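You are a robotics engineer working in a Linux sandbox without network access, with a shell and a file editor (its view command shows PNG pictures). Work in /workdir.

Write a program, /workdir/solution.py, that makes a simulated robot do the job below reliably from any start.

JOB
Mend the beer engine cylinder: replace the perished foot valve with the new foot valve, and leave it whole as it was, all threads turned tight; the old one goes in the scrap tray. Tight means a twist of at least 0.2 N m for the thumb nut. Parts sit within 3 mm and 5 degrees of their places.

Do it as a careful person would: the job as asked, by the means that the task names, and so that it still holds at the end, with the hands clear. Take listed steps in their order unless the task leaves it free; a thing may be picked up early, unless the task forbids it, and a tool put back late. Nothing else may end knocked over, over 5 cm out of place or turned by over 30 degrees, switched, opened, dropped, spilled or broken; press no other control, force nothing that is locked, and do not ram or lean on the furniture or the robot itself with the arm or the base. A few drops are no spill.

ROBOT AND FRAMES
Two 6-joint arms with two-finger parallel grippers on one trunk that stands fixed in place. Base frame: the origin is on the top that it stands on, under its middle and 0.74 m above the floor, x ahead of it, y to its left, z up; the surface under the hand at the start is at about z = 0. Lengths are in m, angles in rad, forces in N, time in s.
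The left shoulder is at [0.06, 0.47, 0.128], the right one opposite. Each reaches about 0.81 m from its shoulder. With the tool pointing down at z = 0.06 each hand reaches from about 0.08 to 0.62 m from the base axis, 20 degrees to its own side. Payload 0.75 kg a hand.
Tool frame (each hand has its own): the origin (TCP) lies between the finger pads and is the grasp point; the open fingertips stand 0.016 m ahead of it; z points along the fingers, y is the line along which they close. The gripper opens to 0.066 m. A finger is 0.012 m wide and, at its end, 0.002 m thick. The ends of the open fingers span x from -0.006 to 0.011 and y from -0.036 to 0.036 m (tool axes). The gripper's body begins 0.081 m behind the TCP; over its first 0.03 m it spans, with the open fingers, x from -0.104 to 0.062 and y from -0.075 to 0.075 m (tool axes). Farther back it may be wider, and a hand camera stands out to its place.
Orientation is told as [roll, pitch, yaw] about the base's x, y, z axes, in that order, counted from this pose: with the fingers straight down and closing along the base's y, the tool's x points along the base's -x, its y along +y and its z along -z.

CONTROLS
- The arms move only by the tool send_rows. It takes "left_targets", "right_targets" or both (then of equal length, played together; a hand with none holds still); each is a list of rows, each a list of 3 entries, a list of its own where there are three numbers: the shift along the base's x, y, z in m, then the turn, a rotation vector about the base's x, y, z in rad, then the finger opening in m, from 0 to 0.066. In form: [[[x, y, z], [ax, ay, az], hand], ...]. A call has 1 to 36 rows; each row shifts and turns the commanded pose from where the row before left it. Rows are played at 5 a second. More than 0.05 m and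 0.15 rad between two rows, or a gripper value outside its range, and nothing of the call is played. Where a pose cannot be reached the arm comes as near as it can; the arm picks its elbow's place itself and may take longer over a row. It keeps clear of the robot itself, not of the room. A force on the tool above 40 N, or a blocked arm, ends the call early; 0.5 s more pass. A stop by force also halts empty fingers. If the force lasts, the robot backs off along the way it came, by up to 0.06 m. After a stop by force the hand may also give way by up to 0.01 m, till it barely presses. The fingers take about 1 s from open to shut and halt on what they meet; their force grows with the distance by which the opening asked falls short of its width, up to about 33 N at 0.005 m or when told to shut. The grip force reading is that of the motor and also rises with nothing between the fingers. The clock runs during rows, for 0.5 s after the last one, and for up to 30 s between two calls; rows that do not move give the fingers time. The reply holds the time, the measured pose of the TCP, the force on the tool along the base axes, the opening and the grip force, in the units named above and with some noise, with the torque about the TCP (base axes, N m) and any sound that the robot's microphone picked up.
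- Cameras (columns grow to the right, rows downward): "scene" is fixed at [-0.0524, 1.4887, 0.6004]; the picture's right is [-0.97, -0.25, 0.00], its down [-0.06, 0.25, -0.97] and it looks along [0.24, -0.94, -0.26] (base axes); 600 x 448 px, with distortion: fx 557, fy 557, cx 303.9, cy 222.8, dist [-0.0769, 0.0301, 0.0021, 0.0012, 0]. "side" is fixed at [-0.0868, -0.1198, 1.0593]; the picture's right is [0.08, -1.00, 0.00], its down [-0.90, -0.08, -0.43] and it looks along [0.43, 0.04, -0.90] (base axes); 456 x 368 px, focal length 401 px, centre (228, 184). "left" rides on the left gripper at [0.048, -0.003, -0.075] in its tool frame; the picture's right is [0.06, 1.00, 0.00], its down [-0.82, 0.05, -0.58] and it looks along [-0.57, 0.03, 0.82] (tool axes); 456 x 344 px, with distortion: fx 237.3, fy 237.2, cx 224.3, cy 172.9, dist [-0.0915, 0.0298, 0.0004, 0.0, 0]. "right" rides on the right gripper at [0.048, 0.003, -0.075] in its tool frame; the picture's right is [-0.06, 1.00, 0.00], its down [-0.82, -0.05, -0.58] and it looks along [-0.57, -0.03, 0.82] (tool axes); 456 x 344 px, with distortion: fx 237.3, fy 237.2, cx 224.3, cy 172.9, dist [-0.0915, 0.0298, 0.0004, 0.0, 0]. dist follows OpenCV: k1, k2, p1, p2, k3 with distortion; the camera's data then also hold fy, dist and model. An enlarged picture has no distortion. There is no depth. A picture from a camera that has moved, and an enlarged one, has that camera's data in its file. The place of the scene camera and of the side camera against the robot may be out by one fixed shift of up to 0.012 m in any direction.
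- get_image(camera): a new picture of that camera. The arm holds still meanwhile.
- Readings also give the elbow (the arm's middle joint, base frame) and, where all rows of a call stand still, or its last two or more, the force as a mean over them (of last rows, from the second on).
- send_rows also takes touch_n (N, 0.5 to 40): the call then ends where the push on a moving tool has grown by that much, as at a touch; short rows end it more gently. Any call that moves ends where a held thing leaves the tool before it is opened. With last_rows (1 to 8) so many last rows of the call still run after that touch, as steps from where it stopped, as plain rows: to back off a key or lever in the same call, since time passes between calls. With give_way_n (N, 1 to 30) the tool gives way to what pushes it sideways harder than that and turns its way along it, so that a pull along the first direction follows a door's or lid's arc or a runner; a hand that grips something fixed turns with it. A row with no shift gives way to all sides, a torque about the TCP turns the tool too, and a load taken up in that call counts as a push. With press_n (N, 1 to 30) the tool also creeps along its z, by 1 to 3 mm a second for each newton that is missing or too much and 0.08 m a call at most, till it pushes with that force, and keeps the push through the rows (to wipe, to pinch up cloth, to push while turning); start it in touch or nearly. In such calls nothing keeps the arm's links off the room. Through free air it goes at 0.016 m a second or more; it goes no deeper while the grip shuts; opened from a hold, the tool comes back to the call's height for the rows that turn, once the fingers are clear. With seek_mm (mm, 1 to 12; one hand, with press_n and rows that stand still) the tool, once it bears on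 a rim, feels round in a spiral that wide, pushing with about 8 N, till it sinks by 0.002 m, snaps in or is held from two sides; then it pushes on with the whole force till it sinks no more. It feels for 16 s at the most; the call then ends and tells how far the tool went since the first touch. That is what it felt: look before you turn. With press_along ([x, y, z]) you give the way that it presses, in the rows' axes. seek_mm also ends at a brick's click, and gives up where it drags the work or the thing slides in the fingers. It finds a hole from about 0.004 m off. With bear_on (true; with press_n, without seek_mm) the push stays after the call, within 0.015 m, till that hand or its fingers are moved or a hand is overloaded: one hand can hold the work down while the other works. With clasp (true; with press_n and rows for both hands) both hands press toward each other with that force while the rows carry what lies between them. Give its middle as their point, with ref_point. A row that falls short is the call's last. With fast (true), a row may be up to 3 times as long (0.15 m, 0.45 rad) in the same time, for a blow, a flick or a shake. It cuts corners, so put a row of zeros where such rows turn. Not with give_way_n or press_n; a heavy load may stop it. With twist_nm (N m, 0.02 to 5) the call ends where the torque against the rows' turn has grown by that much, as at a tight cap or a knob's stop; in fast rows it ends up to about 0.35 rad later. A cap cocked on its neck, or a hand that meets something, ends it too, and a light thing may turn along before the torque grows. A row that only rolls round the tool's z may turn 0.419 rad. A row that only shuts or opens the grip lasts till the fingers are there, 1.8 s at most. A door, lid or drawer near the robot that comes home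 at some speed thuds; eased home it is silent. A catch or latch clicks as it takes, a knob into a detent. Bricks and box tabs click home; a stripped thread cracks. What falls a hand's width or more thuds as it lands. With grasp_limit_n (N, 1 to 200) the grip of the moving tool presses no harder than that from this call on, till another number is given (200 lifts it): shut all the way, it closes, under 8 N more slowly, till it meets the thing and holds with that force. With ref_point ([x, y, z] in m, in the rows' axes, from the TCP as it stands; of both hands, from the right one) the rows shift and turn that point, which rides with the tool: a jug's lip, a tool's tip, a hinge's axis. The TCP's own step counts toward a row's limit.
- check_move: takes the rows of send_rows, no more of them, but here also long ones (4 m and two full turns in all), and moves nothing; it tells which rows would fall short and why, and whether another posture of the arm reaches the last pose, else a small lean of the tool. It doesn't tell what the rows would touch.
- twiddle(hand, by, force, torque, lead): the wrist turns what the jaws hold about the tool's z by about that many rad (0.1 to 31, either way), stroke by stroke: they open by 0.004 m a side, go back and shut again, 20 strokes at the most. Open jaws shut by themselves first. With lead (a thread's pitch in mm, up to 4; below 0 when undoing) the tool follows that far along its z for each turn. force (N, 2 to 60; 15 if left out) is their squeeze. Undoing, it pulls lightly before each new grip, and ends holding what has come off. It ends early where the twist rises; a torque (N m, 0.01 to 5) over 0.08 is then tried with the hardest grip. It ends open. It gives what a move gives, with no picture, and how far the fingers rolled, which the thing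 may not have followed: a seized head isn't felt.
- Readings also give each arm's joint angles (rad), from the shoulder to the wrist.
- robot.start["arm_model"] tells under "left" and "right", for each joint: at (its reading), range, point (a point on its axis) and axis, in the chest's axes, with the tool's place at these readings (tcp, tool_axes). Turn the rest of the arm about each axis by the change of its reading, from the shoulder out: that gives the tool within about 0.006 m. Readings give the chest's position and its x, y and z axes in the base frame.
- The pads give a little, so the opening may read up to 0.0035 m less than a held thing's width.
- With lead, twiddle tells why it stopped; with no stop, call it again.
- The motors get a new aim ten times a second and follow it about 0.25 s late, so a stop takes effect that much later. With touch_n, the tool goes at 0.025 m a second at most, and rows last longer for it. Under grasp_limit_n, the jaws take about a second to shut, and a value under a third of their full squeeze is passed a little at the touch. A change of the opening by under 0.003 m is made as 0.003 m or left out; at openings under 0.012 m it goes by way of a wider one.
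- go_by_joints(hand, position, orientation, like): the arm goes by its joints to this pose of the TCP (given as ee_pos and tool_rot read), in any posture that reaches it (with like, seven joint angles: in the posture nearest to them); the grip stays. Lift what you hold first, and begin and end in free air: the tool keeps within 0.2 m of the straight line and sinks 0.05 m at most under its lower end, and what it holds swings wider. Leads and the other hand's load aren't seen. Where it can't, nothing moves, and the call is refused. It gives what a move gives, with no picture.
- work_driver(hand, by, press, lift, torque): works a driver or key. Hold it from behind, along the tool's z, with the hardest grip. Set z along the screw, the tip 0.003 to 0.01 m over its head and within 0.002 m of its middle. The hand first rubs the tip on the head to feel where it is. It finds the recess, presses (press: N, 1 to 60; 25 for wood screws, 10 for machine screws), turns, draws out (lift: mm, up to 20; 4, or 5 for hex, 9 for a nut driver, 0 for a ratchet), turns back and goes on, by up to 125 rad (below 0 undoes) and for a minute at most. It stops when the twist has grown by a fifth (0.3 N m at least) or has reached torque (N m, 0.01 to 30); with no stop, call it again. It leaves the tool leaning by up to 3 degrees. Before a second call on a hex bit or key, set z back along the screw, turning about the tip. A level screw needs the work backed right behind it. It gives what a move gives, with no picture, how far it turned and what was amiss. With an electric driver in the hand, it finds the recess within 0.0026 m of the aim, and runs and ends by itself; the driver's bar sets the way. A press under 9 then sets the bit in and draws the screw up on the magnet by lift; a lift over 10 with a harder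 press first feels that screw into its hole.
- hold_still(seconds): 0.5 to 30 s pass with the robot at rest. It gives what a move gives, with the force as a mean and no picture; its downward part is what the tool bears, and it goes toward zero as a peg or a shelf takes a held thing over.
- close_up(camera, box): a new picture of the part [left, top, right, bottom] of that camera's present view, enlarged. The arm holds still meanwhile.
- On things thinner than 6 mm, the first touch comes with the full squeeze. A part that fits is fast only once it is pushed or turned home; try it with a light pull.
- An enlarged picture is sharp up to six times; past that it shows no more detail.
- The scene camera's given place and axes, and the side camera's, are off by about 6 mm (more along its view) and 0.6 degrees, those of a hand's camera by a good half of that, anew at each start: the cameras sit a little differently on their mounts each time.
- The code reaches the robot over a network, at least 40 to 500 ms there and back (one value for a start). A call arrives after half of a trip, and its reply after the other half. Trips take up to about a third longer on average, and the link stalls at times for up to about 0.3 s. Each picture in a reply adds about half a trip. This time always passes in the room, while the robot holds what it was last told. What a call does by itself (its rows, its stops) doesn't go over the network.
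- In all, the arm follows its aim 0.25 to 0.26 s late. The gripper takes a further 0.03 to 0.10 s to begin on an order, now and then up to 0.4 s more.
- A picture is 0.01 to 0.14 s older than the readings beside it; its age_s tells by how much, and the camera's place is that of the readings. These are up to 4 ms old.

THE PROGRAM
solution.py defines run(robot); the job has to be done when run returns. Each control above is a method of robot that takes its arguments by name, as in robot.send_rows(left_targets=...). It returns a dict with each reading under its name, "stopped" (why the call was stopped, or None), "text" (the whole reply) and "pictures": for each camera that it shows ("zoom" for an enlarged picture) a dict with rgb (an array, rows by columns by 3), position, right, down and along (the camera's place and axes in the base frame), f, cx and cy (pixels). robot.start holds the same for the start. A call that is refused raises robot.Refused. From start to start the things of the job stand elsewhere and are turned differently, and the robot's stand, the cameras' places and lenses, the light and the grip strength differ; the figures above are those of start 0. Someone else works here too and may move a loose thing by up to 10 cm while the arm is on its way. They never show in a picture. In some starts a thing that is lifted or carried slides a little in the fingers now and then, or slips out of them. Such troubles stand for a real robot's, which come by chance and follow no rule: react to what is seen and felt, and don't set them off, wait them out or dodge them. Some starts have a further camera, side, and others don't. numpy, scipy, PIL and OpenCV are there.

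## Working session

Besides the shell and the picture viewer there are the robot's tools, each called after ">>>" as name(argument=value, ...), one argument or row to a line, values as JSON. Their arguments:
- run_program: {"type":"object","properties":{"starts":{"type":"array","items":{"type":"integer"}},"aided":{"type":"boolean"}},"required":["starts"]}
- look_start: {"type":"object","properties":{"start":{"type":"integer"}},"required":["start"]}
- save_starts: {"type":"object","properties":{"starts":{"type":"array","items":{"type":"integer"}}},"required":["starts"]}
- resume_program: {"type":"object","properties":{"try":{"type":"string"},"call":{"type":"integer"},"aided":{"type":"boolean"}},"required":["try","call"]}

Start 0 reads:
time: 0.0
left_ee_pos: [0.2937, 0.299, 0.3327]
left_tool_rot: [0.012, 0.014, -0.002]
left_ft_force: [0.2, -0.1, -1.1]
left_wrist_torque: [0.0, -0.01, 0.01]
left_opening: 0.0659
left_grasp_force: 0.0
left_joint angles: [0.632, -0.162, 0.0, 1.398, 0.0, 1.925, 0.63]
left_elbow: [0.0678, 0.4639, 0.4341]
right_ee_pos: [0.3002, -0.4692, 0.3236]
right_tool_rot: [-0.002, 0.018, 0.0]
right_ft_force: [-0.8, 1.2, 0.2]
right_wrist_torque: [-0.02, -0.01, -0.03]
right_opening: 0.0659
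right_grasp_force: 0.0
right_joint angles: [0.005, -0.333, 0.0, 1.59, -0.002, 1.901, 0.003]
right_elbow: [0.018, -0.4699, 0.4309]
chest position: [0.0001, 0.0001, 0.1279]
chest axes: [[1.0, 0.0, 0.0], [0.0, 1.0, 0.0], [0.0, 0.0, 1.0]]
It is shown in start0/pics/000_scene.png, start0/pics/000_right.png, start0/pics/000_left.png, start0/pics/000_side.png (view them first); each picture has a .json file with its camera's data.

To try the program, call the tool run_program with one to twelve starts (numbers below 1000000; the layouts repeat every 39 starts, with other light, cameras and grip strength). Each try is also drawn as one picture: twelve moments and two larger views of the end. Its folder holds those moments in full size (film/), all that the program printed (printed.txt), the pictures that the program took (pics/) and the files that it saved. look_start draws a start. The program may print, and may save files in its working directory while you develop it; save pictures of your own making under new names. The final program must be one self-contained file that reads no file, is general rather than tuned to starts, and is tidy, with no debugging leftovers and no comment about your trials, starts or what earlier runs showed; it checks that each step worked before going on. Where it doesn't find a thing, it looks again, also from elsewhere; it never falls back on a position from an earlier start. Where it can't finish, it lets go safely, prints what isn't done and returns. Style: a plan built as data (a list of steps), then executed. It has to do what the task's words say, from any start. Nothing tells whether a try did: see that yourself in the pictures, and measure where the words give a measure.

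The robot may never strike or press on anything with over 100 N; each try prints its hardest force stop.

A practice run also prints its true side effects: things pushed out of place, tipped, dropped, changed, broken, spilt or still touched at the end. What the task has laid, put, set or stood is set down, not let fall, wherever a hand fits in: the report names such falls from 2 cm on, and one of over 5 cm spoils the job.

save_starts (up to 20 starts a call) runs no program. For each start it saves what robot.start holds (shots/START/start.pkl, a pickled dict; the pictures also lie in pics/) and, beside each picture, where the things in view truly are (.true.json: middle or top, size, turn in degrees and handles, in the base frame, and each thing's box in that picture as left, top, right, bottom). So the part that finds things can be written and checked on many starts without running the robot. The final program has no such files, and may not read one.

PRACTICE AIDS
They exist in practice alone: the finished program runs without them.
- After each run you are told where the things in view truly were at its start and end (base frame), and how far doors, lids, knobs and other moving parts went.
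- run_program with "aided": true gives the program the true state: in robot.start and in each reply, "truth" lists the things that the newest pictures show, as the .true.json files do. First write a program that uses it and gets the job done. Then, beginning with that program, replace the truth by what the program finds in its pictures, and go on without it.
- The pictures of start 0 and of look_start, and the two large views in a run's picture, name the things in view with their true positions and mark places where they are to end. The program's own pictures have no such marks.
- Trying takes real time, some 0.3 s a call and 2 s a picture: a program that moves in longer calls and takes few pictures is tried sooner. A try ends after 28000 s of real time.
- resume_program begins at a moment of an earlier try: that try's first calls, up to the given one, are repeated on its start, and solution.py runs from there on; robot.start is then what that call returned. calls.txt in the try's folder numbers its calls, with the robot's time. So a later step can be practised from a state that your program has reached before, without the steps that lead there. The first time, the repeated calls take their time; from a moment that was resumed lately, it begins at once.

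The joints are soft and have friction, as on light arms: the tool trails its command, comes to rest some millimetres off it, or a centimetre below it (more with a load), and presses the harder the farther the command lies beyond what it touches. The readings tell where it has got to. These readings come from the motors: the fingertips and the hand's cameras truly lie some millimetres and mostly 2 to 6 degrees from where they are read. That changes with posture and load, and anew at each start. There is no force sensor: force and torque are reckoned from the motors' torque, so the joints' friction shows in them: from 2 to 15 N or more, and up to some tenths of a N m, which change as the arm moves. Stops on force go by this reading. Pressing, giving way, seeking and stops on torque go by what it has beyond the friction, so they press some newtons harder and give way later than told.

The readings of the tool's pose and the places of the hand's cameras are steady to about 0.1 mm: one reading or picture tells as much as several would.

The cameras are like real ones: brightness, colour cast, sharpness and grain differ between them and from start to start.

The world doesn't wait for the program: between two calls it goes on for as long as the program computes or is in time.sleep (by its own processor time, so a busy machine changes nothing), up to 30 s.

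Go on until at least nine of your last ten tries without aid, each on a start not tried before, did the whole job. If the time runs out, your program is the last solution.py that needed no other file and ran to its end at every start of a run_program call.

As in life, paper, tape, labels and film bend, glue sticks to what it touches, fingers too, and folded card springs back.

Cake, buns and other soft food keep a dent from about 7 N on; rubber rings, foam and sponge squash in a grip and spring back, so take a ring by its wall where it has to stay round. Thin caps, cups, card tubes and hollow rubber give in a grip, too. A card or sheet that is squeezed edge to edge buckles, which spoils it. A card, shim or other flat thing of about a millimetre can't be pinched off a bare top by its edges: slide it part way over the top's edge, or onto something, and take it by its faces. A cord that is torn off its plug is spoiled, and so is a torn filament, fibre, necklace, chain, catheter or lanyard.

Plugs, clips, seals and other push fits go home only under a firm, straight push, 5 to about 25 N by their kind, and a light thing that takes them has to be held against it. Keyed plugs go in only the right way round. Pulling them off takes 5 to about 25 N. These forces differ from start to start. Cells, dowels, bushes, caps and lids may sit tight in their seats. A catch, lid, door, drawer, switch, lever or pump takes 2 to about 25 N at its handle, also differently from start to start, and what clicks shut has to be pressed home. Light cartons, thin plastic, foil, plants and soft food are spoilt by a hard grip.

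```bash
cd /workdir; ls -laR . | head -50; for f in start0/pics/*.json; do echo $f; cat $f; echo; done
```

```text
.:
total 16
drwxr-xr-x  4 agent agent 4096 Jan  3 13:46 .
drwxr-xr-x 22 root  root  4096 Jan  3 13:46 ..
drwxr-xr-x  2 agent agent 4096 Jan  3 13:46 pics
drwxr-xr-x  3 agent agent 4096 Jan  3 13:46 start0

./pics:
total 8
drwxr-xr-x 2 agent agent 4096 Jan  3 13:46 .
drwxr-xr-x 4 agent agent 4096 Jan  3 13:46 ..

./start0:
total 12
drwxr-xr-x 3 agent agent 4096 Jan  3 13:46 .
drwxr-xr-x 4 agent agent 4096 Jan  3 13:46 ..
drwxr-xr-x 2 agent agent 4096 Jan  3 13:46 pics

./start0/pics:
total 1112
drwxr-xr-x 2 agent agent   4096 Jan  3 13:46 .
drwxr-xr-x 3 agent agent   4096 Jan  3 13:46 ..
-rw-r--r-- 1 agent agent    271 Jan  1  1970 000_left.json
-rw-r--r-- 1 agent agent 230254 Jan  1  1970 000_left.png
-rw-r--r-- 1 agent agent    275 Jan  1  1970 000_right.json
-rw-r--r-- 1 agent agent 214798 Jan  1  1970 000_right.png
-rw-r--r-- 1 agent agent    278 Jan  1  1970 000_scene.json
-rw-r--r-- 1 agent agent 379855 Jan  1  1970 000_scene.png
-rw-r--r-- 1 agent agent    198 Jan  1  1970 000_side.json
-rw-r--r-- 1 agent agent 281579 Jan  1  1970 000_side.png
start0/pics/000_left.json
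{"position": [0.2466, 0.2952, 0.4085], "right": [-0.0589, 0.9982, 0.0129], "down": [0.8251, 0.0414, 0.5635], "along": [0.5619, 0.0439, -0.826], "f": 237.3, "cx": 224.3, "cy": 172.9, "fy": 237.2, "dist": [-0.0915, 0.0298, 0.0004, 0.0, 0], "model": "radial", "age_s": 0.09}
start0/pics/000_right.json
{"position": [0.2545, -0.4669, 0.3996], "right": [0.0591, 0.9982, -0.0015], "down": [0.8263, -0.048, 0.5613], "along": [0.5602, -0.0344, -0.8277], "f": 237.3, "cx": 224.3, "cy": 172.9, "fy": 237.2, "dist": [-0.0915, 0.0298, 0.0004, 0.0, 0], "model": "radial", "age_s": 0.094}
start0/pics/000_scene.json
{"position": [-0.0524, 1.4887, 0.6004], "right": [-0.9693, -0.2458, 0.0], "down": [-0.0641, 0.2529, -0.9654], "along": [0.2373, -0.9357, -0.2609], "f": 557.0, "cx": 303.9, "cy": 222.8, "fy": 557.0, "dist": [-0.0769, 0.0301, 0.0021, 0.0012, 0], "model": "radial", "age_s": 0.095}
start0/pics/000_side.json
{"position": [-0.0868, -0.1198, 1.0593], "right": [0.0845, -0.9964, 0.0], "down": [-0.9008, -0.0764, -0.4275], "along": [0.426, 0.0361, -0.904], "f": 401.3, "cx": 228.0, "cy": 184.0, "age_s": 0.096}
```

View /workdir/start0/pics/000_scene.png

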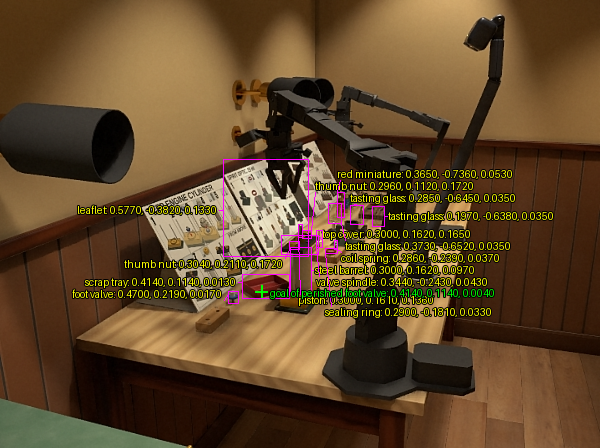

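View /workdir/start0/pics/000_side.png

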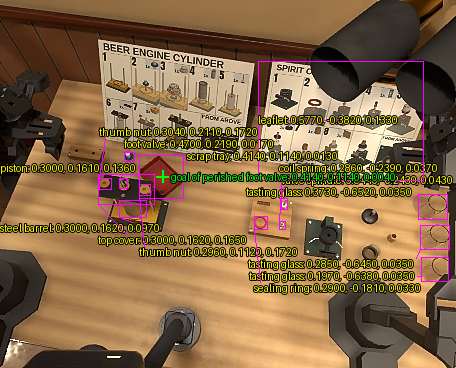

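View /workdir/start0/pics/000_left.png

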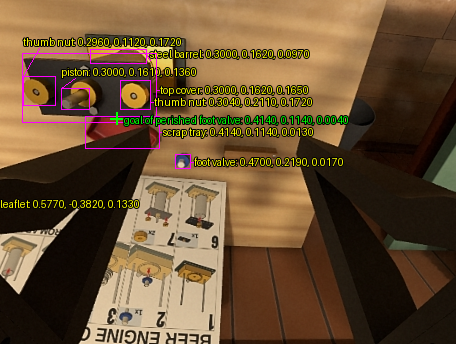

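View /workdir/start0/pics/000_right.png

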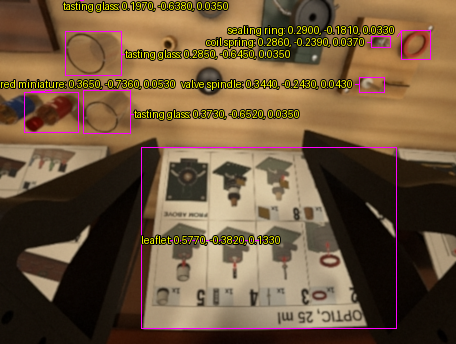

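>>> save_starts(
  starts=[0,1,2,3,4,5,6,7,8,9,10,11,12,13,14,15,16,17,18,19],
)

```text
shots/0: start.pkl, pics/000_scene.true.json, pics/000_right.true.json, pics/000_left.true.json, pics/000_side.true.json
shots/1: start.pkl, pics/000_scene.true.json, pics/000_right.true.json, pics/000_left.true.json, pics/000_side.true.json
shots/2: start.pkl, pics/000_scene.true.json, pics/000_right.true.json, pics/000_left.true.json, pics/000_side.true.json
shots/3: start.pkl, pics/000_scene.true.json, pics/000_right.true.json, pics/000_left.true.json, pics/000_side.true.json
shots/4: start.pkl, pics/000_scene.true.json, pics/000_right.true.json, pics/000_left.true.json, pics/000_side.true.json
shots/5: start.pkl, pics/000_scene.true.json, pics/000_right.true.json, pics/000_left.true.json, pics/000_side.true.json
shots/6: start.pkl, pics/000_scene.true.json, pics/000_right.true.json, pics/000_left.true.json, pics/000_side.true.json
shots/7: start.pkl, pics/000_scene.true.json, pics/000_right.true.json, pics/000_left.true.json, pics/000_side.true.json
shots/8: start.pkl, pics/000_scene.true.json, pics/000_right.true.json, pics/000_left.true.json, pics/000_side.true.json
shots/9: start.pkl, pics/000_scene.true.json, pics/000_right.true.json, pics/000_left.true.json, pics/000_side.true.json
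shots/10: start.pkl, pics/000_scene.true.json, pics/000_right.true.json, pics/000_left.true.json, pics/000_side.true.json
shots/11: start.pkl, pics/000_scene.true.json, pics/000_right.true.json, pics/000_left.true.json, pics/000_side.true.json
shots/12: start.pkl, pics/000_scene.true.json, pics/000_right.true.json, pics/000_left.true.json, pics/000_side.true.json
shots/13: start.pkl, pics/000_scene.true.json, pics/000_right.true.json, pics/000_left.true.json, pics/000_side.true.json
shots/14: start.pkl, pics/000_scene.true.json, pics/000_right.true.json, pics/000_left.true.json, pics/000_side.true.json
shots/15: start.pkl, pics/000_scene.true.json, pics/000_right.true.json, pics/000_left.true.json, pics/000_side.true.json
shots/16: start.pkl, pics/000_scene.true.json, pics/000_right.true.json, pics/000_left.true.json, pics/000_side.true.json
shots/17: start.pkl, pics/000_scene.true.json, pics/000_right.true.json, pics/000_left.true.json, pics/000_side.true.json
shots/18: start.pkl, pics/000_scene.true.json, pics/000_right.true.json, pics/000_left.true.json, pics/000_side.true.json
shots/19: start.pkl, pics/000_scene.true.json, pics/000_right.true.json, pics/000_left.true.json, pics/000_side.true.json
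```

```bash
cd /workdir; ls -R shots | head -40; nproc; free -g; python3 -c "import cv2, scipy, numpy, PIL, sys; print(sys.version, cv2.__version__, scipy.__version__, numpy.__version__)"; pip list 2>/dev/null
```

```text
shots:
0
1
10
11
12
13
14
15
16
17
18
19
2
3
4
5
6
7
8
9

shots/0:
pics
start.pkl

shots/0/pics:
000_left.json
000_left.png
000_left.true.json
000_right.json
000_right.png
000_right.true.json
000_scene.json
000_scene.png
000_scene.true.json
000_side.json
000_side.png
000_side.true.json

2
               total        used        free      shared  buff/cache   available
Mem:               3           0           3           0           0           3
Swap:              0           0           0
3.13.15 (main, Aug  5 2026, 12:25:43) [GCC 15.3.0] 4.12.0 1.16.1 2.3.5
```

>>> save_starts(
  starts=[20,21,22,23,24,25,26,27,28,29,30,31,32,33,34,35,36,37,38],
)

```text
shots/20: start.pkl, pics/000_scene.true.json, pics/000_right.true.json, pics/000_left.true.json, pics/000_side.true.json
shots/21: start.pkl, pics/000_scene.true.json, pics/000_right.true.json, pics/000_left.true.json, pics/000_side.true.json
shots/22: start.pkl, pics/000_scene.true.json, pics/000_right.true.json, pics/000_left.true.json, pics/000_side.true.json
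shots/23: start.pkl, pics/000_scene.true.json, pics/000_right.true.json, pics/000_left.true.json, pics/000_side.true.json
shots/24: start.pkl, pics/000_scene.true.json, pics/000_right.true.json, pics/000_left.true.json, pics/000_side.true.json
shots/25: start.pkl, pics/000_scene.true.json, pics/000_right.true.json, pics/000_left.true.json, pics/000_side.true.json
shots/26: start.pkl, pics/000_scene.true.json, pics/000_right.true.json, pics/000_left.true.json, pics/000_side.true.json
shots/27: start.pkl, pics/000_scene.true.json, pics/000_right.true.json, pics/000_left.true.json, pics/000_side.true.json
shots/28: start.pkl, pics/000_scene.true.json, pics/000_right.true.json, pics/000_left.true.json, pics/000_side.true.json
shots/29: start.pkl, pics/000_scene.true.json, pics/000_right.true.json, pics/000_left.true.json, pics/000_side.true.json
shots/30: start.pkl, pics/000_scene.true.json, pics/000_right.true.json, pics/000_left.true.json, pics/000_side.true.json
shots/31: start.pkl, pics/000_scene.true.json, pics/000_right.true.json, pics/000_left.true.json, pics/000_side.true.json
shots/32: start.pkl, pics/000_scene.true.json, pics/000_right.true.json, pics/000_left.true.json, pics/000_side.true.json
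shots/33: start.pkl, pics/000_scene.true.json, pics/000_right.true.json, pics/000_left.true.json, pics/000_side.true.json
shots/34: start.pkl, pics/000_scene.true.json, pics/000_right.true.json, pics/000_left.true.json, pics/000_side.true.json
shots/35: start.pkl, pics/000_scene.true.json, pics/000_right.true.json, pics/000_left.true.json, pics/000_side.true.json
shots/36: start.pkl, pics/000_scene.true.json, pics/000_right.true.json, pics/000_left.true.json, pics/000_side.true.json
shots/37: start.pkl, pics/000_scene.true.json, pics/000_right.true.json, pics/000_left.true.json, pics/000_side.true.json
shots/38: start.pkl, pics/000_scene.true.json, pics/000_right.true.json, pics/000_left.true.json, pics/000_side.true.json
```

```bash
cd /workdir; python3 -c "
import pickle,json
s=pickle.load(open('shots/0/start.pkl','rb'))
for k,v in s.items():
    if k=='pictures':
        for c,p in v.items(): print(c,{a:(b if a!='rgb' else b.shape) for a,b in p.items()})
    else: print(k,v)
"; cat shots/0/pics/000_scene.true.json; echo; cat shots/0/pics/000_left.true.json
```

```text
stopped None
text time: 0.0
left_ee_pos: [0.2937, 0.299, 0.3327]
left_tool_rot: [0.012, 0.014, -0.002]
left_ft_force: [0.2, -0.1, -1.1]
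left_wrist_torque: [0.0, -0.01, 0.01]
left_opening: 0.0659
left_grasp_force: 0.0
left_joint angles: [0.632, -0.162, 0.0, 1.398, 0.0, 1.925, 0.63]
left_elbow: [0.0678, 0.4639, 0.4341]
right_ee_pos: [0.3002, -0.4692, 0.3236]
right_tool_rot: [-0.002, 0.018, 0.0]
right_ft_force: [-0.8, 1.2, 0.2]
right_wrist_torque: [-0.02, -0.01, -0.03]
right_opening: 0.0659
right_grasp_force: 0.0
right_joint angles: [0.005, -0.333, 0.0, 1.59, -0.002, 1.901, 0.003]
right_elbow: [0.018, -0.4699, 0.4309]
chest position: [0.0001, 0.0001, 0.1279]
chest axes: [[1.0, 0.0, 0.0], [0.0, 1.0, 0.0], [0.0, 0.0, 1.0]]
time 0.0
left_ee_pos [0.2937, 0.299, 0.3327]
left_tool_rot [0.012, 0.014, -0.002]
left_ft_force [0.2, -0.1, -1.1]
left_wrist_torque [0.0, -0.01, 0.01]
left_opening 0.0659
left_grasp_force 0.0
left_joint angles [0.632, -0.162, 0.0, 1.398, 0.0, 1.925, 0.63]
left_elbow [0.0678, 0.4639, 0.4341]
right_ee_pos [0.3002, -0.4692, 0.3236]
right_tool_rot [-0.002, 0.018, 0.0]
right_ft_force [-0.8, 1.2, 0.2]
right_wrist_torque [-0.02, -0.01, -0.03]
right_opening 0.0659
right_grasp_force 0.0
right_joint angles [0.005, -0.333, 0.0, 1.59, -0.002, 1.901, 0.003]
right_elbow [0.018, -0.4699, 0.4309]
chest position [0.0001, 0.0001, 0.1279]
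chest axes [[1.0, 0.0, 0.0], [0.0, 1.0, 0.0], [0.0, 0.0, 1.0]]
scene {'position': array([-0.0524,  1.4887,  0.6004]), 'right': array([-0.9693, -0.2458,  0.    ]), 'down': array([-0.0641,  0.2529, -0.9654]), 'along': array([ 0.2373, -0.9357, -0.2609]), 'f': 557.0, 'cx': 303.9, 'cy': 222.8, 'fy': 557.0, 'dist': array([-0.0769,  0.0301,  0.0021,  0.0012,  0.    ]), 'model': 'radial', 'age_s': 0.095, 'rgb': (448, 600, 3)}
right {'position': array([ 0.2545, -0.4669,  0.3996]), 'right': array([ 0.0591,  0.9982, -0.0015]), 'down': array([ 0.8263, -0.048 ,  0.5613]), 'along': array([ 0.5602, -0.0344, -0.8277]), 'f': 237.3, 'cx': 224.3, 'cy': 172.9, 'fy': 237.2, 'dist': array([-0.0915,  0.0298,  0.0004,  0.    ,  0.    ]), 'model': 'radial', 'age_s': 0.094, 'rgb': (344, 456, 3)}
left {'position': array([0.2466, 0.2952, 0.4085]), 'right': array([-0.0589,  0.9982,  0.0129]), 'down': array([0.8251, 0.0414, 0.5635]), 'along': array([ 0.5619,  0.0439, -0.826 ]), 'f': 237.3, 'cx': 224.3, 'cy': 172.9, 'fy': 237.2, 'dist': array([-0.0915,  0.0298,  0.0004,  0.    ,  0.    ]), 'model': 'radial', 'age_s': 0.09, 'rgb': (344, 456, 3)}
side {'position': array([-0.0868, -0.1198,  1.0593]), 'right': array([ 0.0845, -0.9964,  0.    ]), 'down': array([-0.9008, -0.0764, -0.4275]), 'along': array([ 0.426 ,  0.0361, -0.904 ]), 'f': 401.3, 'cx': 228.0, 'cy': 184.0, 'age_s': 0.096, 'rgb': (368, 456, 3)}
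arm_model {'left': {'at': [0.63163, -0.16284, 0.00017, 1.39783, -0.0007, 1.9251, 0.62971], 'range': [[-3.05433, 3.05433], [-1.81514, 1.22173], [0.0, 0.0], [0.03491, 3.10669], [-3.05433, 3.05433], [-1.8326, 2.19911], [-3.05433, 3.05433]], 'point': [[0.06, 0.47, -0.048], [0.06, 0.47, 0.0], [0.06, 0.47, 0.0], [0.0682, 0.464, 0.3057], [0.2206, 0.3525, 0.3716], [0.2968, 0.2968, 0.4046], [0.2952, 0.298, 0.2998]], 'axis': [[0.0, 0.0, -1.0], [0.5905, 0.8071, 0.0], [0.0, 0.0, 0.0], [0.5905, 0.8071, 0.0], [-0.762, 0.5575, -0.3295], [0.5903, 0.8072, 0.0006], [0.0146, -0.0114, 0.9998]], 'slides': [False, False, False, False, False, False, False], 'tcp': [0.2939, 0.299, 0.2049], 'tool_axes': [[-0.9999, 0.0009, 0.0138], [0.0011, 0.9999, 0.0114], [-0.0138, 0.0114, -0.9998]]}, 'right': {'at': [0.00454, -0.33301, 0.0, 1.59069, -0.0014, 1.90136, 0.00279], 'range': [[-3.05433, 3.05433], [-1.81514, 1.22173], [0.0, 0.0], [0.03491, 3.10669], [-3.05433, 3.05433], [-1.8326, 2.19911], [-3.05433, 3.05433]], 'point': [[0.06, -0.47, -0.048], [0.06, -0.47, 0.0], [0.06, -0.47, 0.0], [0.0182, -0.4702, 0.303], [0.2085, -0.4693, 0.3646], [0.3036, -0.4689, 0.3954], [0.3018, -0.469, 0.2907]], 'axis': [[0.0, 0.0, 1.0], [-0.0045, 1.0, 0.0], [0.0, 0.0, 0.0], [-0.0045, 1.0, 0.0], [0.9514, 0.0043, 0.308], [-0.0041, 1.0, -0.0013], [-0.0174, -0.0014, -0.9998]], 'slides': [False, False, False, False, False, False, False], 'tcp': [0.3002, -0.4692, 0.1957], 'tool_axes': [[-0.9999, -0.0005, 0.0167], [-0.0005, 1.0, -0.0014], [-0.0166, -0.0014, -0.9999]]}}
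{"time_s": 0.0, "things": [{"name": "foot valve", "centre": [0.47, 0.219, 0.017], "size": [0.028, 0.028, 0.034], "yaw": 52.0, "tilt": 0, "foot_top_z": [0.0, 0.034], "box": [228, 291, 238, 303]}, {"name": "steel barrel", "centre": [0.3, 0.162, 0.097], "size": [0.056, 0.056, 0.115], "yaw": -94.0, "tilt": 0, "foot_top_z": [0.04, 0.155], "box": [290, 247, 311, 291]}, {"name": "piston", "centre": [0.3, 0.161, 0.136], "size": [0.049, 0.049, 0.152], "yaw": -94.0, "tilt": 0, "foot_top_z": [0.06, 0.212], "box": [298, 224, 302, 237]}, {"name": "top cover", "centre": [0.3, 0.162, 0.165], "size": [0.126, 0.058, 0.032], "yaw": -94.0, "tilt": 0, "foot_top_z": [0.149, 0.181], "box": [281, 235, 318, 254]}, {"name": "thumb nut", "centre": [0.304, 0.211, 0.172], "size": [0.026, 0.026, 0.014], "yaw": -94.0, "tilt": 0, "foot_top_z": [0.165, 0.179], "box": [289, 241, 299, 249]}, {"name": "thumb nut", "centre": [0.296, 0.112, 0.172], "size": [0.026, 0.026, 0.014], "yaw": -94.0, "tilt": 0, "foot_top_z": [0.165, 0.179], "box": [302, 230, 311, 238]}, {"name": "scrap tray", "top": [0.414, 0.114, 0.004], "size": [0.104, 0.074], "yaw": 49.0}, {"name": "tasting glass", "centre": [0.285, -0.645, 0.035], "size": [0.05, 0.05, 0.07], "yaw": 86.0, "tilt": 0, "foot_top_z": [0.0, 0.07], "box": [350, 205, 363, 224]}, {"name": "tasting glass", "centre": [0.373, -0.652, 0.035], "size": [0.05, 0.05, 0.07], "yaw": 86.0, "tilt": 0, "foot_top_z": [0.0, 0.07], "box": [328, 203, 341, 223]}, {"name": "tasting glass", "centre": [0.197, -0.638, 0.035], "size": [0.05, 0.05, 0.07], "yaw": 86.0, "tilt": 0, "foot_top_z": [0.0, 0.07], "box": [372, 206, 384, 226]}, {"name": "valve spindle", "centre": [0.344, -0.243, 0.043], "size": [0.016, 0.016, 0.076], "yaw": 86.0, "tilt": 0, "foot_top_z": [0.005, 0.081], "box": [316, 230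, 322, 247]}, {"name": "coil spring", "centre": [0.286, -0.239, 0.037], "size": [0.012, 0.012, 0.03], "yaw": 86.0, "tilt": 0, "foot_top_z": [0.022, 0.052], "box": [334, 240, 337, 249]}, {"name": "leaflet", "centre": [0.577, -0.382, 0.133], "size": [0.42, 0.193, 0.265], "yaw": -94.0, "tilt": 0, "foot_top_z": [0.0, 0.265], "box": [223, 159, 308, 256]}, {"name": "red miniature", "centre": [0.365, -0.736, 0.053], "size": [0.031, 0.031, 0.106], "yaw": -94.0, "tilt": 0, "foot_top_z": [0.0, 0.106], "box": [337, 192, 344, 217]}, {"name": "scrap tray", "centre": [0.414, 0.114, 0.013], "size": [0.11, 0.08, 0.026], "yaw": 49.0, "tilt": 0, "foot_top_z": [0.0, 0.026], "box": [242, 274, 289, 298]}, {"name": "sealing ring", "centre": [0.29, -0.181, 0.033], "size": [0.036, 0.036, 0.005], "yaw": 86.0, "tilt": 0, "foot_top_z": [0.03, 0.035], "box": [325, 248, 337, 253]}]}
{"time_s": 0.0, "things": [{"name": "foot valve", "centre": [0.47, 0.219, 0.017], "size": [0.028, 0.028, 0.034], "yaw": 52.0, "tilt": 0, "foot_top_z": [0.0, 0.034], "box": [175, 154, 190, 168]}, {"name": "steel barrel", "centre": [0.3, 0.162, 0.097], "size": [0.056, 0.056, 0.115], "yaw": -94.0, "tilt": 0, "foot_top_z": [0.04, 0.155], "box": [90, 49, 146, 63]}, {"name": "piston", "centre": [0.3, 0.161, 0.136], "size": [0.049, 0.049, 0.152], "yaw": -94.0, "tilt": 0, "foot_top_z": [0.06, 0.212], "box": [61, 88, 89, 109]}, {"name": "top cover", "centre": [0.3, 0.162, 0.165], "size": [0.126, 0.058, 0.032], "yaw": -94.0, "tilt": 0, "foot_top_z": [0.149, 0.181], "box": [22, 53, 156, 122]}, {"name": "thumb nut", "centre": [0.304, 0.211, 0.172], "size": [0.026, 0.026, 0.014], "yaw": -94.0, "tilt": 0, "foot_top_z": [0.165, 0.179], "box": [120, 80, 150, 109]}, {"name": "thumb nut", "centre": [0.296, 0.112, 0.172], "size": [0.026, 0.026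, 0.014], "yaw": -94.0, "tilt": 0, "foot_top_z": [0.165, 0.179], "box": [23, 76, 55, 105]}, {"name": "scrap tray", "top": [0.414, 0.114, 0.004], "size": [0.104, 0.074], "yaw": 49.0}, {"name": "tasting glass", "centre": [0.285, -0.645, 0.035], "size": [0.05, 0.05, 0.07], "yaw": 86.0, "tilt": 0, "foot_top_z": [0.0, 0.07]}, {"name": "tasting glass", "centre": [0.373, -0.652, 0.035], "size": [0.05, 0.05, 0.07], "yaw": 86.0, "tilt": 0, "foot_top_z": [0.0, 0.07]}, {"name": "tasting glass", "centre": [0.197, -0.638, 0.035], "size": [0.05, 0.05, 0.07], "yaw": 86.0, "tilt": 0, "foot_top_z": [0.0, 0.07]}, {"name": "valve spindle", "centre": [0.344, -0.243, 0.043], "size": [0.016, 0.016, 0.076], "yaw": 86.0, "tilt": 0, "foot_top_z": [0.005, 0.081]}, {"name": "coil spring", "centre": [0.286, -0.239, 0.037], "size": [0.012, 0.012, 0.03], "yaw": 86.0, "tilt": 0, "foot_top_z": [0.022, 0.052]}, {"name": "leaflet", "centre": [0.577, -0.382, 0.133], "size": [0.42, 0.193, 0.265], "yaw": -94.0, "tilt": 0, "foot_top_z": [0.0, 0.265], "box": [-11, 171, -5, 241]}, {"name": "red miniature", "centre": [0.365, -0.736, 0.053], "size": [0.031, 0.031, 0.106], "yaw": -94.0, "tilt": 0, "foot_top_z": [0.0, 0.106]}, {"name": "scrap tray", "centre": [0.414, 0.114, 0.013], "size": [0.11, 0.08, 0.026], "yaw": 49.0, "tilt": 0, "foot_top_z": [0.0, 0.026], "box": [85, 116, 159, 148]}, {"name": "sealing ring", "centre": [0.29, -0.181, 0.033], "size": [0.036, 0.036, 0.005], "yaw": 86.0, "tilt": 0, "foot_top_z": [0.03, 0.035]}]}
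```

```bash
cd /workdir; mkdir -p tmp; cat > tmp/summ.py <<'E'
import json,glob,pickle,os
for i in range(39):
    th={}
    for f in glob.glob(f'shots/{i}/pics/*.true.json'):
        for t in json.load(open(f))['things']:
            if 'centre' in t: th[(t['name'],tuple(t['centre']))]=t
    s=pickle.load(open(f'shots/{i}/start.pkl','rb'))
    print(i, list(s['pictures']), s['left_ee_pos'], s['right_ee_pos'])
    for k,t in sorted(th.items()):
        if any(w in k[0] for w in ['valve','barrel','piston','cover','nut','tray']) and 'spindle' not in k[0]:
            print('    ',k[0],t['centre'],t['size'],t['yaw'],t['foot_top_z'])
    print('     others', sorted(set(k[0] for k in th)))
E
python3 tmp/summ.py | head -150
```

```text
0 ['scene', 'right', 'left', 'side'] [0.2937, 0.299, 0.3327] [0.3002, -0.4692, 0.3236]
     foot valve [0.47, 0.219, 0.017] [0.028, 0.028, 0.034] 52.0 [0.0, 0.034]
     piston [0.3, 0.161, 0.136] [0.049, 0.049, 0.152] -94.0 [0.06, 0.212]
     scrap tray [0.414, 0.114, 0.013] [0.11, 0.08, 0.026] 49.0 [0.0, 0.026]
     steel barrel [0.3, 0.162, 0.097] [0.056, 0.056, 0.115] -94.0 [0.04, 0.155]
     thumb nut [0.296, 0.112, 0.172] [0.026, 0.026, 0.014] -94.0 [0.165, 0.179]
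     thumb nut [0.304, 0.211, 0.172] [0.026, 0.026, 0.014] -94.0 [0.165, 0.179]
     top cover [0.3, 0.162, 0.165] [0.126, 0.058, 0.032] -94.0 [0.149, 0.181]
     others ['coil spring', 'foot valve', 'leaflet', 'piston', 'red miniature', 'scrap tray', 'sealing ring', 'steel barrel', 'tasting glass', 'thumb nut', 'top cover', 'valve spindle']
1 ['scene', 'right', 'left', 'side'] [0.2689, 0.3216, 0.366] [0.3004, -0.4699, 0.3239]
     foot valve [0.344, 0.364, 0.014] [0.028, 0.028, 0.034] 38.0 [-0.009, 0.037]
     piston [0.225, 0.242, 0.136] [0.049, 0.049, 0.152] -88.0 [0.06, 0.212]
     steel barrel [0.225, 0.242, 0.097] [0.056, 0.056, 0.115] -88.0 [0.04, 0.155]
     thumb nut [0.223, 0.292, 0.172] [0.026, 0.026, 0.014] -88.0 [0.165, 0.179]
     thumb nut [0.227, 0.192, 0.172] [0.026, 0.026, 0.014] -88.0 [0.165, 0.179]
     top cover [0.225, 0.242, 0.165] [0.126, 0.058, 0.032] -88.0 [0.149, 0.181]
     valve cage [0.225, 0.242, 0.047] [0.056, 0.056, 0.026] -88.0 [0.034, 0.06]
     others ['blue miniature', 'foot valve', 'green miniature', 'leaflet', 'piston', 'red miniature', 'steel barrel', 'tasting glass', 'thumb nut', 'top cover', 'valve cage']
2 ['scene', 'right', 'left', 'side'] [0.2892, 0.3036, 0.3332] [0.3001, -0.4698, 0.3239]
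     foot valve [0.392, 0.24, 0.017] [0.028, 0.028, 0.034] -17.0 [0.0, 0.034]
     piston [0.284, 0.203, 0.136] [0.049, 0.049, 0.152] -87.0 [0.06, 0.212]
     scrap tray [0.207, 0.06, 0.013] [0.11, 0.08, 0.026] 148.0 [0.0, 0.026]
     steel barrel [0.284, 0.203, 0.097] [0.056, 0.056, 0.115] -87.0 [0.04, 0.155]
     thumb nut [0.282, 0.253, 0.172] [0.026, 0.026, 0.014] -87.0 [0.165, 0.179]
     thumb nut [0.286, 0.153, 0.172] [0.026, 0.026, 0.014] -87.0 [0.165, 0.179]
     top cover [0.284, 0.203, 0.165] [0.126, 0.058, 0.032] -87.0 [0.149, 0.181]
     valve cage [0.284, 0.203, 0.047] [0.056, 0.056, 0.026] -87.0 [0.034, 0.06]
     others ['coil spring', 'foot valve', 'leaflet', 'piston', 'red miniature', 'scrap tray', 'steel barrel', 'tasting glass', 'thumb nut', 'top cover', 'valve cage', 'valve spindle']
3 ['scene', 'right', 'left', 'side'] [0.2696, 0.3208, 0.3333] [0.3003, -0.471, 0.3238]
     foot valve [0.226, 0.297, 0.017] [0.028, 0.028, 0.034] 22.0 [0.0, 0.034]
     piston [0.295, 0.186, 0.136] [0.049, 0.049, 0.152] -84.0 [0.06, 0.212]
     steel barrel [0.295, 0.186, 0.097] [0.056, 0.056, 0.115] -84.0 [0.04, 0.155]
     thumb nut [0.29, 0.236, 0.172] [0.026, 0.026, 0.014] -84.0 [0.165, 0.179]
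     thumb nut [0.3, 0.136, 0.172] [0.026, 0.026, 0.014] -84.0 [0.165, 0.179]
     top cover [0.295, 0.186, 0.165] [0.126, 0.058, 0.032] -84.0 [0.149, 0.181]
     others ['coil spring', 'foot valve', 'leaflet', 'piston', 'red miniature', 'sealing ring', 'steel barrel', 'tasting glass', 'thumb nut', 'top cover', 'valve spindle']
4 ['scene', 'right', 'left', 'side'] [0.2803, 0.3806, 0.3331] [0.3002, -0.4706, 0.324]
     foot valve [0.332, 0.313, 0.017] [0.028, 0.028, 0.034] -177.0 [0.0, 0.034]
     piston [0.291, 0.185, 0.136] [0.049, 0.049, 0.152] -94.0 [0.06, 0.212]
     steel barrel [0.291, 0.185, 0.097] [0.056, 0.056, 0.115] -94.0 [0.04, 0.155]
     thumb nut [0.288, 0.135, 0.172] [0.026, 0.026, 0.014] -94.0 [0.165, 0.179]
     thumb nut [0.294, 0.235, 0.172] [0.026, 0.026, 0.014] -94.0 [0.165, 0.179]
     top cover [0.291, 0.185, 0.165] [0.126, 0.058, 0.032] -94.0 [0.149, 0.181]
     valve cage [0.291, 0.185, 0.047] [0.056, 0.056, 0.026] -94.0 [0.034, 0.06]
     others ['blue miniature', 'coil spring', 'foot valve', 'leaflet', 'piston', 'red miniature', 'steel barrel', 'tasting glass', 'thumb nut', 'top cover', 'valve cage', 'valve spindle']
5 ['scene', 'right', 'left', 'side'] [0.3008, 0.2927, 0.357] [0.394, -0.4689, 0.202]
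     foot valve [0.518, 0.295, 0.014] [0.028, 0.028, 0.034] 65.0 [-0.012, 0.039]
     piston [0.295, 0.164, 0.136] [0.049, 0.049, 0.152] -96.0 [0.06, 0.212]
     steel barrel [0.295, 0.164, 0.097] [0.056, 0.056, 0.115] -96.0 [0.04, 0.155]
     thumb nut [0.29, 0.115, 0.172] [0.026, 0.026, 0.014] -96.0 [0.165, 0.179]
     thumb nut [0.3, 0.214, 0.172] [0.026, 0.026, 0.014] -96.0 [0.165, 0.179]
     top cover [0.295, 0.164, 0.165] [0.126, 0.058, 0.032] -96.0 [0.149, 0.181]
     others ['coil spring', 'foot valve', 'leaflet', 'measure badge', 'piston', 'red miniature', 'sealing ring', 'steel barrel', 'tasting glass', 'thumb nut', 'top cover', 'valve spindle']
6 ['scene', 'right', 'left', 'side'] [0.3126, 0.2791, 0.3319] [0.3941, -0.4707, 0.2015]
     foot valve [0.463, 0.183, 0.017] [0.028, 0.028, 0.034] 37.0 [0.0, 0.034]
     piston [0.301, 0.167, 0.136] [0.049, 0.049, 0.152] -97.0 [0.06, 0.212]
     scrap tray [0.31, -0.036, 0.013] [0.11, 0.08, 0.026] -127.0 [0.0, 0.026]
     steel barrel [0.301, 0.167, 0.097] [0.056, 0.056, 0.115] -97.0 [0.04, 0.155]
     thumb nut [0.295, 0.118, 0.172] [0.026, 0.026, 0.014] -97.0 [0.165, 0.179]
     thumb nut [0.307, 0.217, 0.172] [0.026, 0.026, 0.014] -97.0 [0.165, 0.179]
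     top cover [0.301, 0.167, 0.165] [0.126, 0.058, 0.032] -97.0 [0.149, 0.181]
     others ['coil spring', 'foot valve', 'leaflet', 'measure badge', 'piston', 'scrap tray', 'sealing ring', 'steel barrel', 'tasting glass', 'thumb nut', 'top cover', 'valve spindle']
7 ['scene', 'right', 'left', 'side'] [0.2804, 0.3462, 0.3326] [0.3001, -0.4701, 0.3238]
     foot valve [0.122, 0.229, 0.017] [0.028, 0.028, 0.034] 5.0 [0.0, 0.034]
     piston [0.297, 0.19, 0.136] [0.049, 0.049, 0.152] -85.0 [0.06, 0.212]
     steel barrel [0.297, 0.19, 0.097] [0.056, 0.056, 0.115] -85.0 [0.04, 0.155]
     thumb nut [0.292, 0.24, 0.172] [0.026, 0.026, 0.014] -85.0 [0.165, 0.179]
     thumb nut [0.301, 0.14, 0.172] [0.026, 0.026, 0.014] -85.0 [0.165, 0.179]
     top cover [0.297, 0.19, 0.165] [0.126, 0.058, 0.032] -85.0 [0.149, 0.181]
     valve cage [0.297, 0.19, 0.047] [0.056, 0.056, 0.026] -85.0 [0.034, 0.06]
     others ['coil spring', 'foot valve', 'leaflet', 'piston', 'red miniature', 'sealing ring', 'steel barrel', 'tasting glass', 'thumb nut', 'top cover', 'valve cage', 'valve spindle']
8 ['scene', 'right', 'left', 'side'] [0.3086, 0.4043, 0.3329] [0.3003, -0.4699, 0.3242]
     foot valve [0.355, 0.034, 0.017] [0.028, 0.028, 0.034] 20.0 [0.0, 0.034]
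     piston [0.264, 0.191, 0.136] [0.049, 0.049, 0.152] -87.0 [0.06, 0.212]
     scrap tray [0.379, 0.253, 0.013] [0.11, 0.08, 0.026] 154.0 [0.0, 0.026]
     steel barrel [0.264, 0.191, 0.097] [0.056, 0.056, 0.115] -87.0 [0.04, 0.155]
     thumb nut [0.261, 0.241, 0.172] [0.026, 0.026, 0.014] -87.0 [0.165, 0.179]
     thumb nut [0.266, 0.141, 0.172] [0.026, 0.026, 0.014] -87.0 [0.165, 0.179]
     top cover [0.264, 0.191, 0.165] [0.126, 0.058, 0.032] -87.0 [0.149, 0.181]
     valve cage [0.264, 0.191, 0.047] [0.056, 0.056, 0.026] -87.0 [0.034, 0.06]
     others ['coil spring', 'foot valve', 'leaflet', 'piston', 'red miniature', 'scrap tray', 'steel barrel', 'tasting glass', 'thumb nut', 'top cover', 'valve cage', 'valve spindle']
9 ['scene', 'right', 'left', 'side'] [0.2453, 0.3394, 0.3722] [0.3, -0.47, 0.3237]
     foot valve [0.293, 0.328, 0.017] [0.028, 0.028, 0.034] -32.0 [0.0, 0.034]
     piston [0.265, 0.183, 0.136] [0.049, 0.049, 0.152] -92.0 [0.06, 0.212]
     steel barrel [0.265, 0.183, 0.097] [0.056, 0.056, 0.115] -92.0 [0.04, 0.155]
     thumb nut [0.264, 0.133, 0.172] [0.026, 0.026, 0.014] -92.0 [0.165, 0.179]
     thumb nut [0.267, 0.233, 0.172] [0.026, 0.026, 0.014] -92.0 [0.165, 0.179]
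     top cover [0.265, 0.183, 0.165] [0.126, 0.058, 0.032] -92.0 [0.149, 0.181]
     others ['blue miniature', 'coil spring', 'foot valve', 'leaflet', 'piston', 'red miniature', 'sealing ring', 'steel barrel', 'tasting glass', 'thumb nut', 'top cover', 'valve spindle']
10 ['scene', 'right', 'left', 'side'] [0.3067, 0.3794, 0.3329] [0.3002, -0.4708, 0.3236]
     foot valve [0.373, 0.349, 0.017] [0.028, 0.028, 0.034] -88.0 [0.0, 0.034]
     piston [0.303, 0.171, 0.136] [0.049, 0.049, 0.152] -84.0 [0.06, 0.212]
     steel barrel [0.303, 0.171, 0.097] [0.056, 0.056, 0.115] -84.0 [0.04, 0.155]
     thumb nut [0.298, 0.221, 0.172] [0.026, 0.026, 0.014] -84.0 [0.165, 0.179]
     thumb nut [0.309, 0.121, 0.172] [0.026, 0.026, 0.014] -84.0 [0.165, 0.179]
     top cover [0.303, 0.171, 0.165] [0.126, 0.058, 0.032] -84.0 [0.149, 0.181]
     valve cage [0.303, 0.171, 0.047] [0.056, 0.056, 0.026] -84.0 [0.034, 0.06]
     others ['coil spring', 'foot valve', 'measure badge', 'piston', 'red miniature', 'sealing ring', 'steel barrel', 'tasting glass', 'thumb nut', 'top cover', 'valve cage', 'valve spindle']
11 ['scene', 'right', 'left', 'side'] [0.2789, 0.313, 0.3326] [0.3945, -0.47, 0.2021]
     foot valve [0.481, 0.232, 0.014] [0.028, 0.028, 0.034] 168.0 [-0.006, 0.033]
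     piston [0.305, 0.184, 0.136] [0.049, 0.049, 0.152] -97.0 [0.06, 0.212]
     steel barrel [0.305, 0.184, 0.097] [0.056, 0.056, 0.115] -97.0 [0.04, 0.155]
     thumb nut [0.299, 0.134, 0.172] [0.026, 0.026, 0.014] -97.0 [0.165, 0.179]
     thumb nut [0.31, 0.234, 0.172] [0.026, 0.026, 0.014] -97.0 [0.165, 0.179]
     top cover [0.305, 0.184, 0.165] [0.126, 0.058, 0.032] -97.0 [0.149, 0.181]
     valve cage [0.305, 0.184, 0.047] [0.056, 0.056, 0.026] -97.0 [0.034, 0.06]
     others ['coil spring', 'foot valve', 'leaflet', 'measure badge', 'piston', 'sealing ring', 'steel barrel', 'tasting glass', 'thumb nut', 'top cover', 'valve cage', 'valve spindle']
12 ['scene', 'right', 'left', 'side'] [0.296, 0.4569, 0.333] [0.3, -0.4698, 0.3239]
     foot valve [0.198, 0.271, 0.017] [0.028, 0.028, 0.034] 145.0 [0.0, 0.034]
     piston [0.286, 0.2, 0.136] [0.049, 0.049, 0.152] -85.0 [0.06, 0.212]
     scrap tray [0.404, 0.285, 0.013] [0.11, 0.08, 0.026] 115.0 [0.0, 0.026]
     steel barrel [0.286, 0.2, 0.097] [0.056, 0.056, 0.115] -85.0 [0.04, 0.155]
     thumb nut [0.282, 0.249, 0.172] [0.026, 0.026, 0.014] -85.0 [0.165, 0.179]
     thumb nut [0.291, 0.15, 0.172] [0.026, 0.026, 0.014] -85.0 [0.165, 0.179]
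     top cover [0.286, 0.2, 0.165] [0.126, 0.058, 0.032] -85.0 [0.149, 0.181]
     valve cage [0.286, 0.2, 0.047] [0.056, 0.056, 0.026] -85.0 [0.034, 0.06]
     others ['coil spring', 'foot valve', 'leaflet', 'piston', 'red miniature', 'scrap tray', 'steel barrel', 'tasting glass', 'thumb nut', 'top cover', 'valve cage', 'valve spindle']
13 ['scene', 'right', 'left', 'side'] [0.3062, 0.4123, 0.3323] [0.3943, -0.4699, 0.2017]
     foot valve [0.537, 0.376, 0.017] [0.028, 0.028, 0.034] 60.0 [0.0, 0.034]
     piston [0.285, 0.168, 0.136] [0.049, 0.049, 0.152] -96.0 [0.06, 0.212]
     steel barrel [0.285, 0.168, 0.097] [0.056, 0.056, 0.115] -96.0 [0.04, 0.155]
     thumb nut [0.28, 0.118, 0.172] [0.026, 0.026, 0.014] -96.0 [0.165, 0.179]
     thumb nut [0.29, 0.217, 0.172] [0.026, 0.026, 0.014] -96.0 [0.165, 0.179]
     top cover [0.285, 0.168, 0.165] [0.126, 0.058, 0.032] -96.0 [0.149, 0.181]
     valve cage [0.285, 0.168, 0.047] [0.056, 0.056, 0.026] -96.0 [0.034, 0.06]
     others ['coil spring', 'foot valve', 'leaflet', 'measure badge', 'piston', 'red miniature', 'steel barrel', 'tasting glass', 'thumb nut', 'top cover', 'valve cage', 'valve spindle']
14 ['scene', 'right', 'left', 'side'] [0.3034, 0.2898, 0.3623] [0.3, -0.4693, 0.324]
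     foot valve [0.399, 0.034, 0.017] [0.028, 0.028, 0.034] -66.0 [0.0, 0.034]
     piston [0.305, 0.166, 0.136] [0.049, 0.049, 0.152] -90.0 [0.06, 0.212]
     steel barrel [0.305, 0.166, 0.097] [0.056, 0.056, 0.115] -90.0 [0.04, 0.155]
     thumb nut [0.304, 0.116, 0.172] [0.026, 0.026, 0.014] -90.0 [0.165, 0.179]
     thumb nut [0.305, 0.216, 0.172] [0.026, 0.026, 0.014] -90.0 [0.165, 0.179]
     top cover [0.305, 0.166, 0.165] [0.126, 0.058, 0.032] -90.0 [0.149, 0.181]
     valve cage [0.305, 0.166, 0.047] [0.056, 0.056, 0.026] -90.0 [0.034, 0.06]
     others ['coil spring', 'foot valve', 'leaflet', 'piston', 'red miniature', 'sealing ring', 'steel barrel', 'tasting glass', 'thumb nut', 'top cover', 'valve cage', 'valve spindle']
15 ['scene', 'right', 'left', 'side'] [0.2676, 0.3229, 0.3329] [0.3, -0.4696, 0.3243]
     foot valve [0.199, 0.282, 0.017] [0.028, 0.028, 0.034] 172.0 [0.0, 0.034]
     piston [0.262, 0.151, 0.136] [0.049, 0.049, 0.152] -89.0 [0.06, 0.212]
     steel barrel [0.262, 0.152, 0.097] [0.056, 0.056, 0.115] -89.0 [0.04, 0.155]
     thumb nut [0.261, 0.201, 0.172] [0.026, 0.026, 0.014] -89.0 [0.165, 0.179]
     thumb nut [0.264, 0.102, 0.172] [0.026, 0.026, 0.014] -89.0 [0.165, 0.179]
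     top cover [0.262, 0.152, 0.165] [0.126, 0.058, 0.032] -89.0 [0.149, 0.181]
     valve cage [0.262, 0.152, 0.047] [0.056, 0.056, 0.026] -89.0 [0.034, 0.06]
     others ['coil spring', 'foot valve', 'leaflet', 'piston', 'red miniature', 'sealing ring', 'steel barrel', 'tasting glass', 'thumb nut', 'top cover', 'valve cage', 'valve spindle']
16 ['scene', 'right', 'left', 'side'] [0.3202, 0.3991, 0.3329] [0.3002, -0.4696, 0.3236]
     foot valve [0.356, 0.308, 0.017] [0.028, 0.028, 0.034] 61.0 [0.0, 0.034]
     piston [0.252, 0.194, 0.136] [0.049, 0.049, 0.152] -90.0 [0.06, 0.212]
     steel barrel [0.252, 0.194, 0.097] [0.056, 0.056, 0.115] -90.0 [0.04, 0.155]
     thumb nut [0.252, 0.144, 0.172] [0.026, 0.026, 0.014] -90.0 [0.165, 0.179]
     thumb nut [0.252, 0.244, 0.172] [0.026, 0.026, 0.014] -90.0 [0.165, 0.179]Traceback (most recent call last):
  File "/workdir/tmp/summ.py", line 12, in <module>
    print('     others', sorted(set(k[0] for k in th)))
    ~~~~~^^^^^^^^^^^^^^^^^^^^^^^^^^^^^^^^^^^^^^^^^^^^^^
BrokenPipeError: [Errno 32] Broken pipe
```

```bash
cd /workdir; cat > tmp/mont.py <<'E'
import sys,cv2,numpy as np
def mont(files,out,cols=3,scale=1.0,labels=None):
    ims=[]
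    for k,f in enumerate(files):
        im=cv2.imread(f) if isinstance(f,str) else f
        if im is None: im=np.zeros((344,456,3),np.uint8)
        im=cv2.resize(im,None,fx=scale,fy=scale,interpolation=cv2.INTER_AREA if scale<1 else cv2.INTER_CUBIC)
        lab=labels[k] if labels else (f[-30:] if isinstance(f,str) else str(k))
        cv2.putText(im,lab,(3,12),0,0.4,(0,255,255),1)
        ims.append(im)
    h=max(i.shape[0] for i in ims);w=max(i.shape[1] for i in ims)
    rows=(len(ims)+cols-1)//cols
    M=np.zeros((rows*h,cols*w,3),np.uint8)
    for k,i in enumerate(ims):
        M[k//cols*h:k//cols*h+i.shape[0],k%cols*w:k%cols*w+i.shape[1]]=i
    cv2.imwrite(out,M)
if __name__=='__main__':
    mont(sys.argv[4:],sys.argv[1],int(sys.argv[2]),float(sys.argv[3]))
E
python3 tmp/mont.py tmp/m.png 4 1 $(for i in 0 1 2 3 4 5 6 7 8 9 10 11; do echo shots/$i/pics/000_side.png; done)
```

```text
(no output)
```

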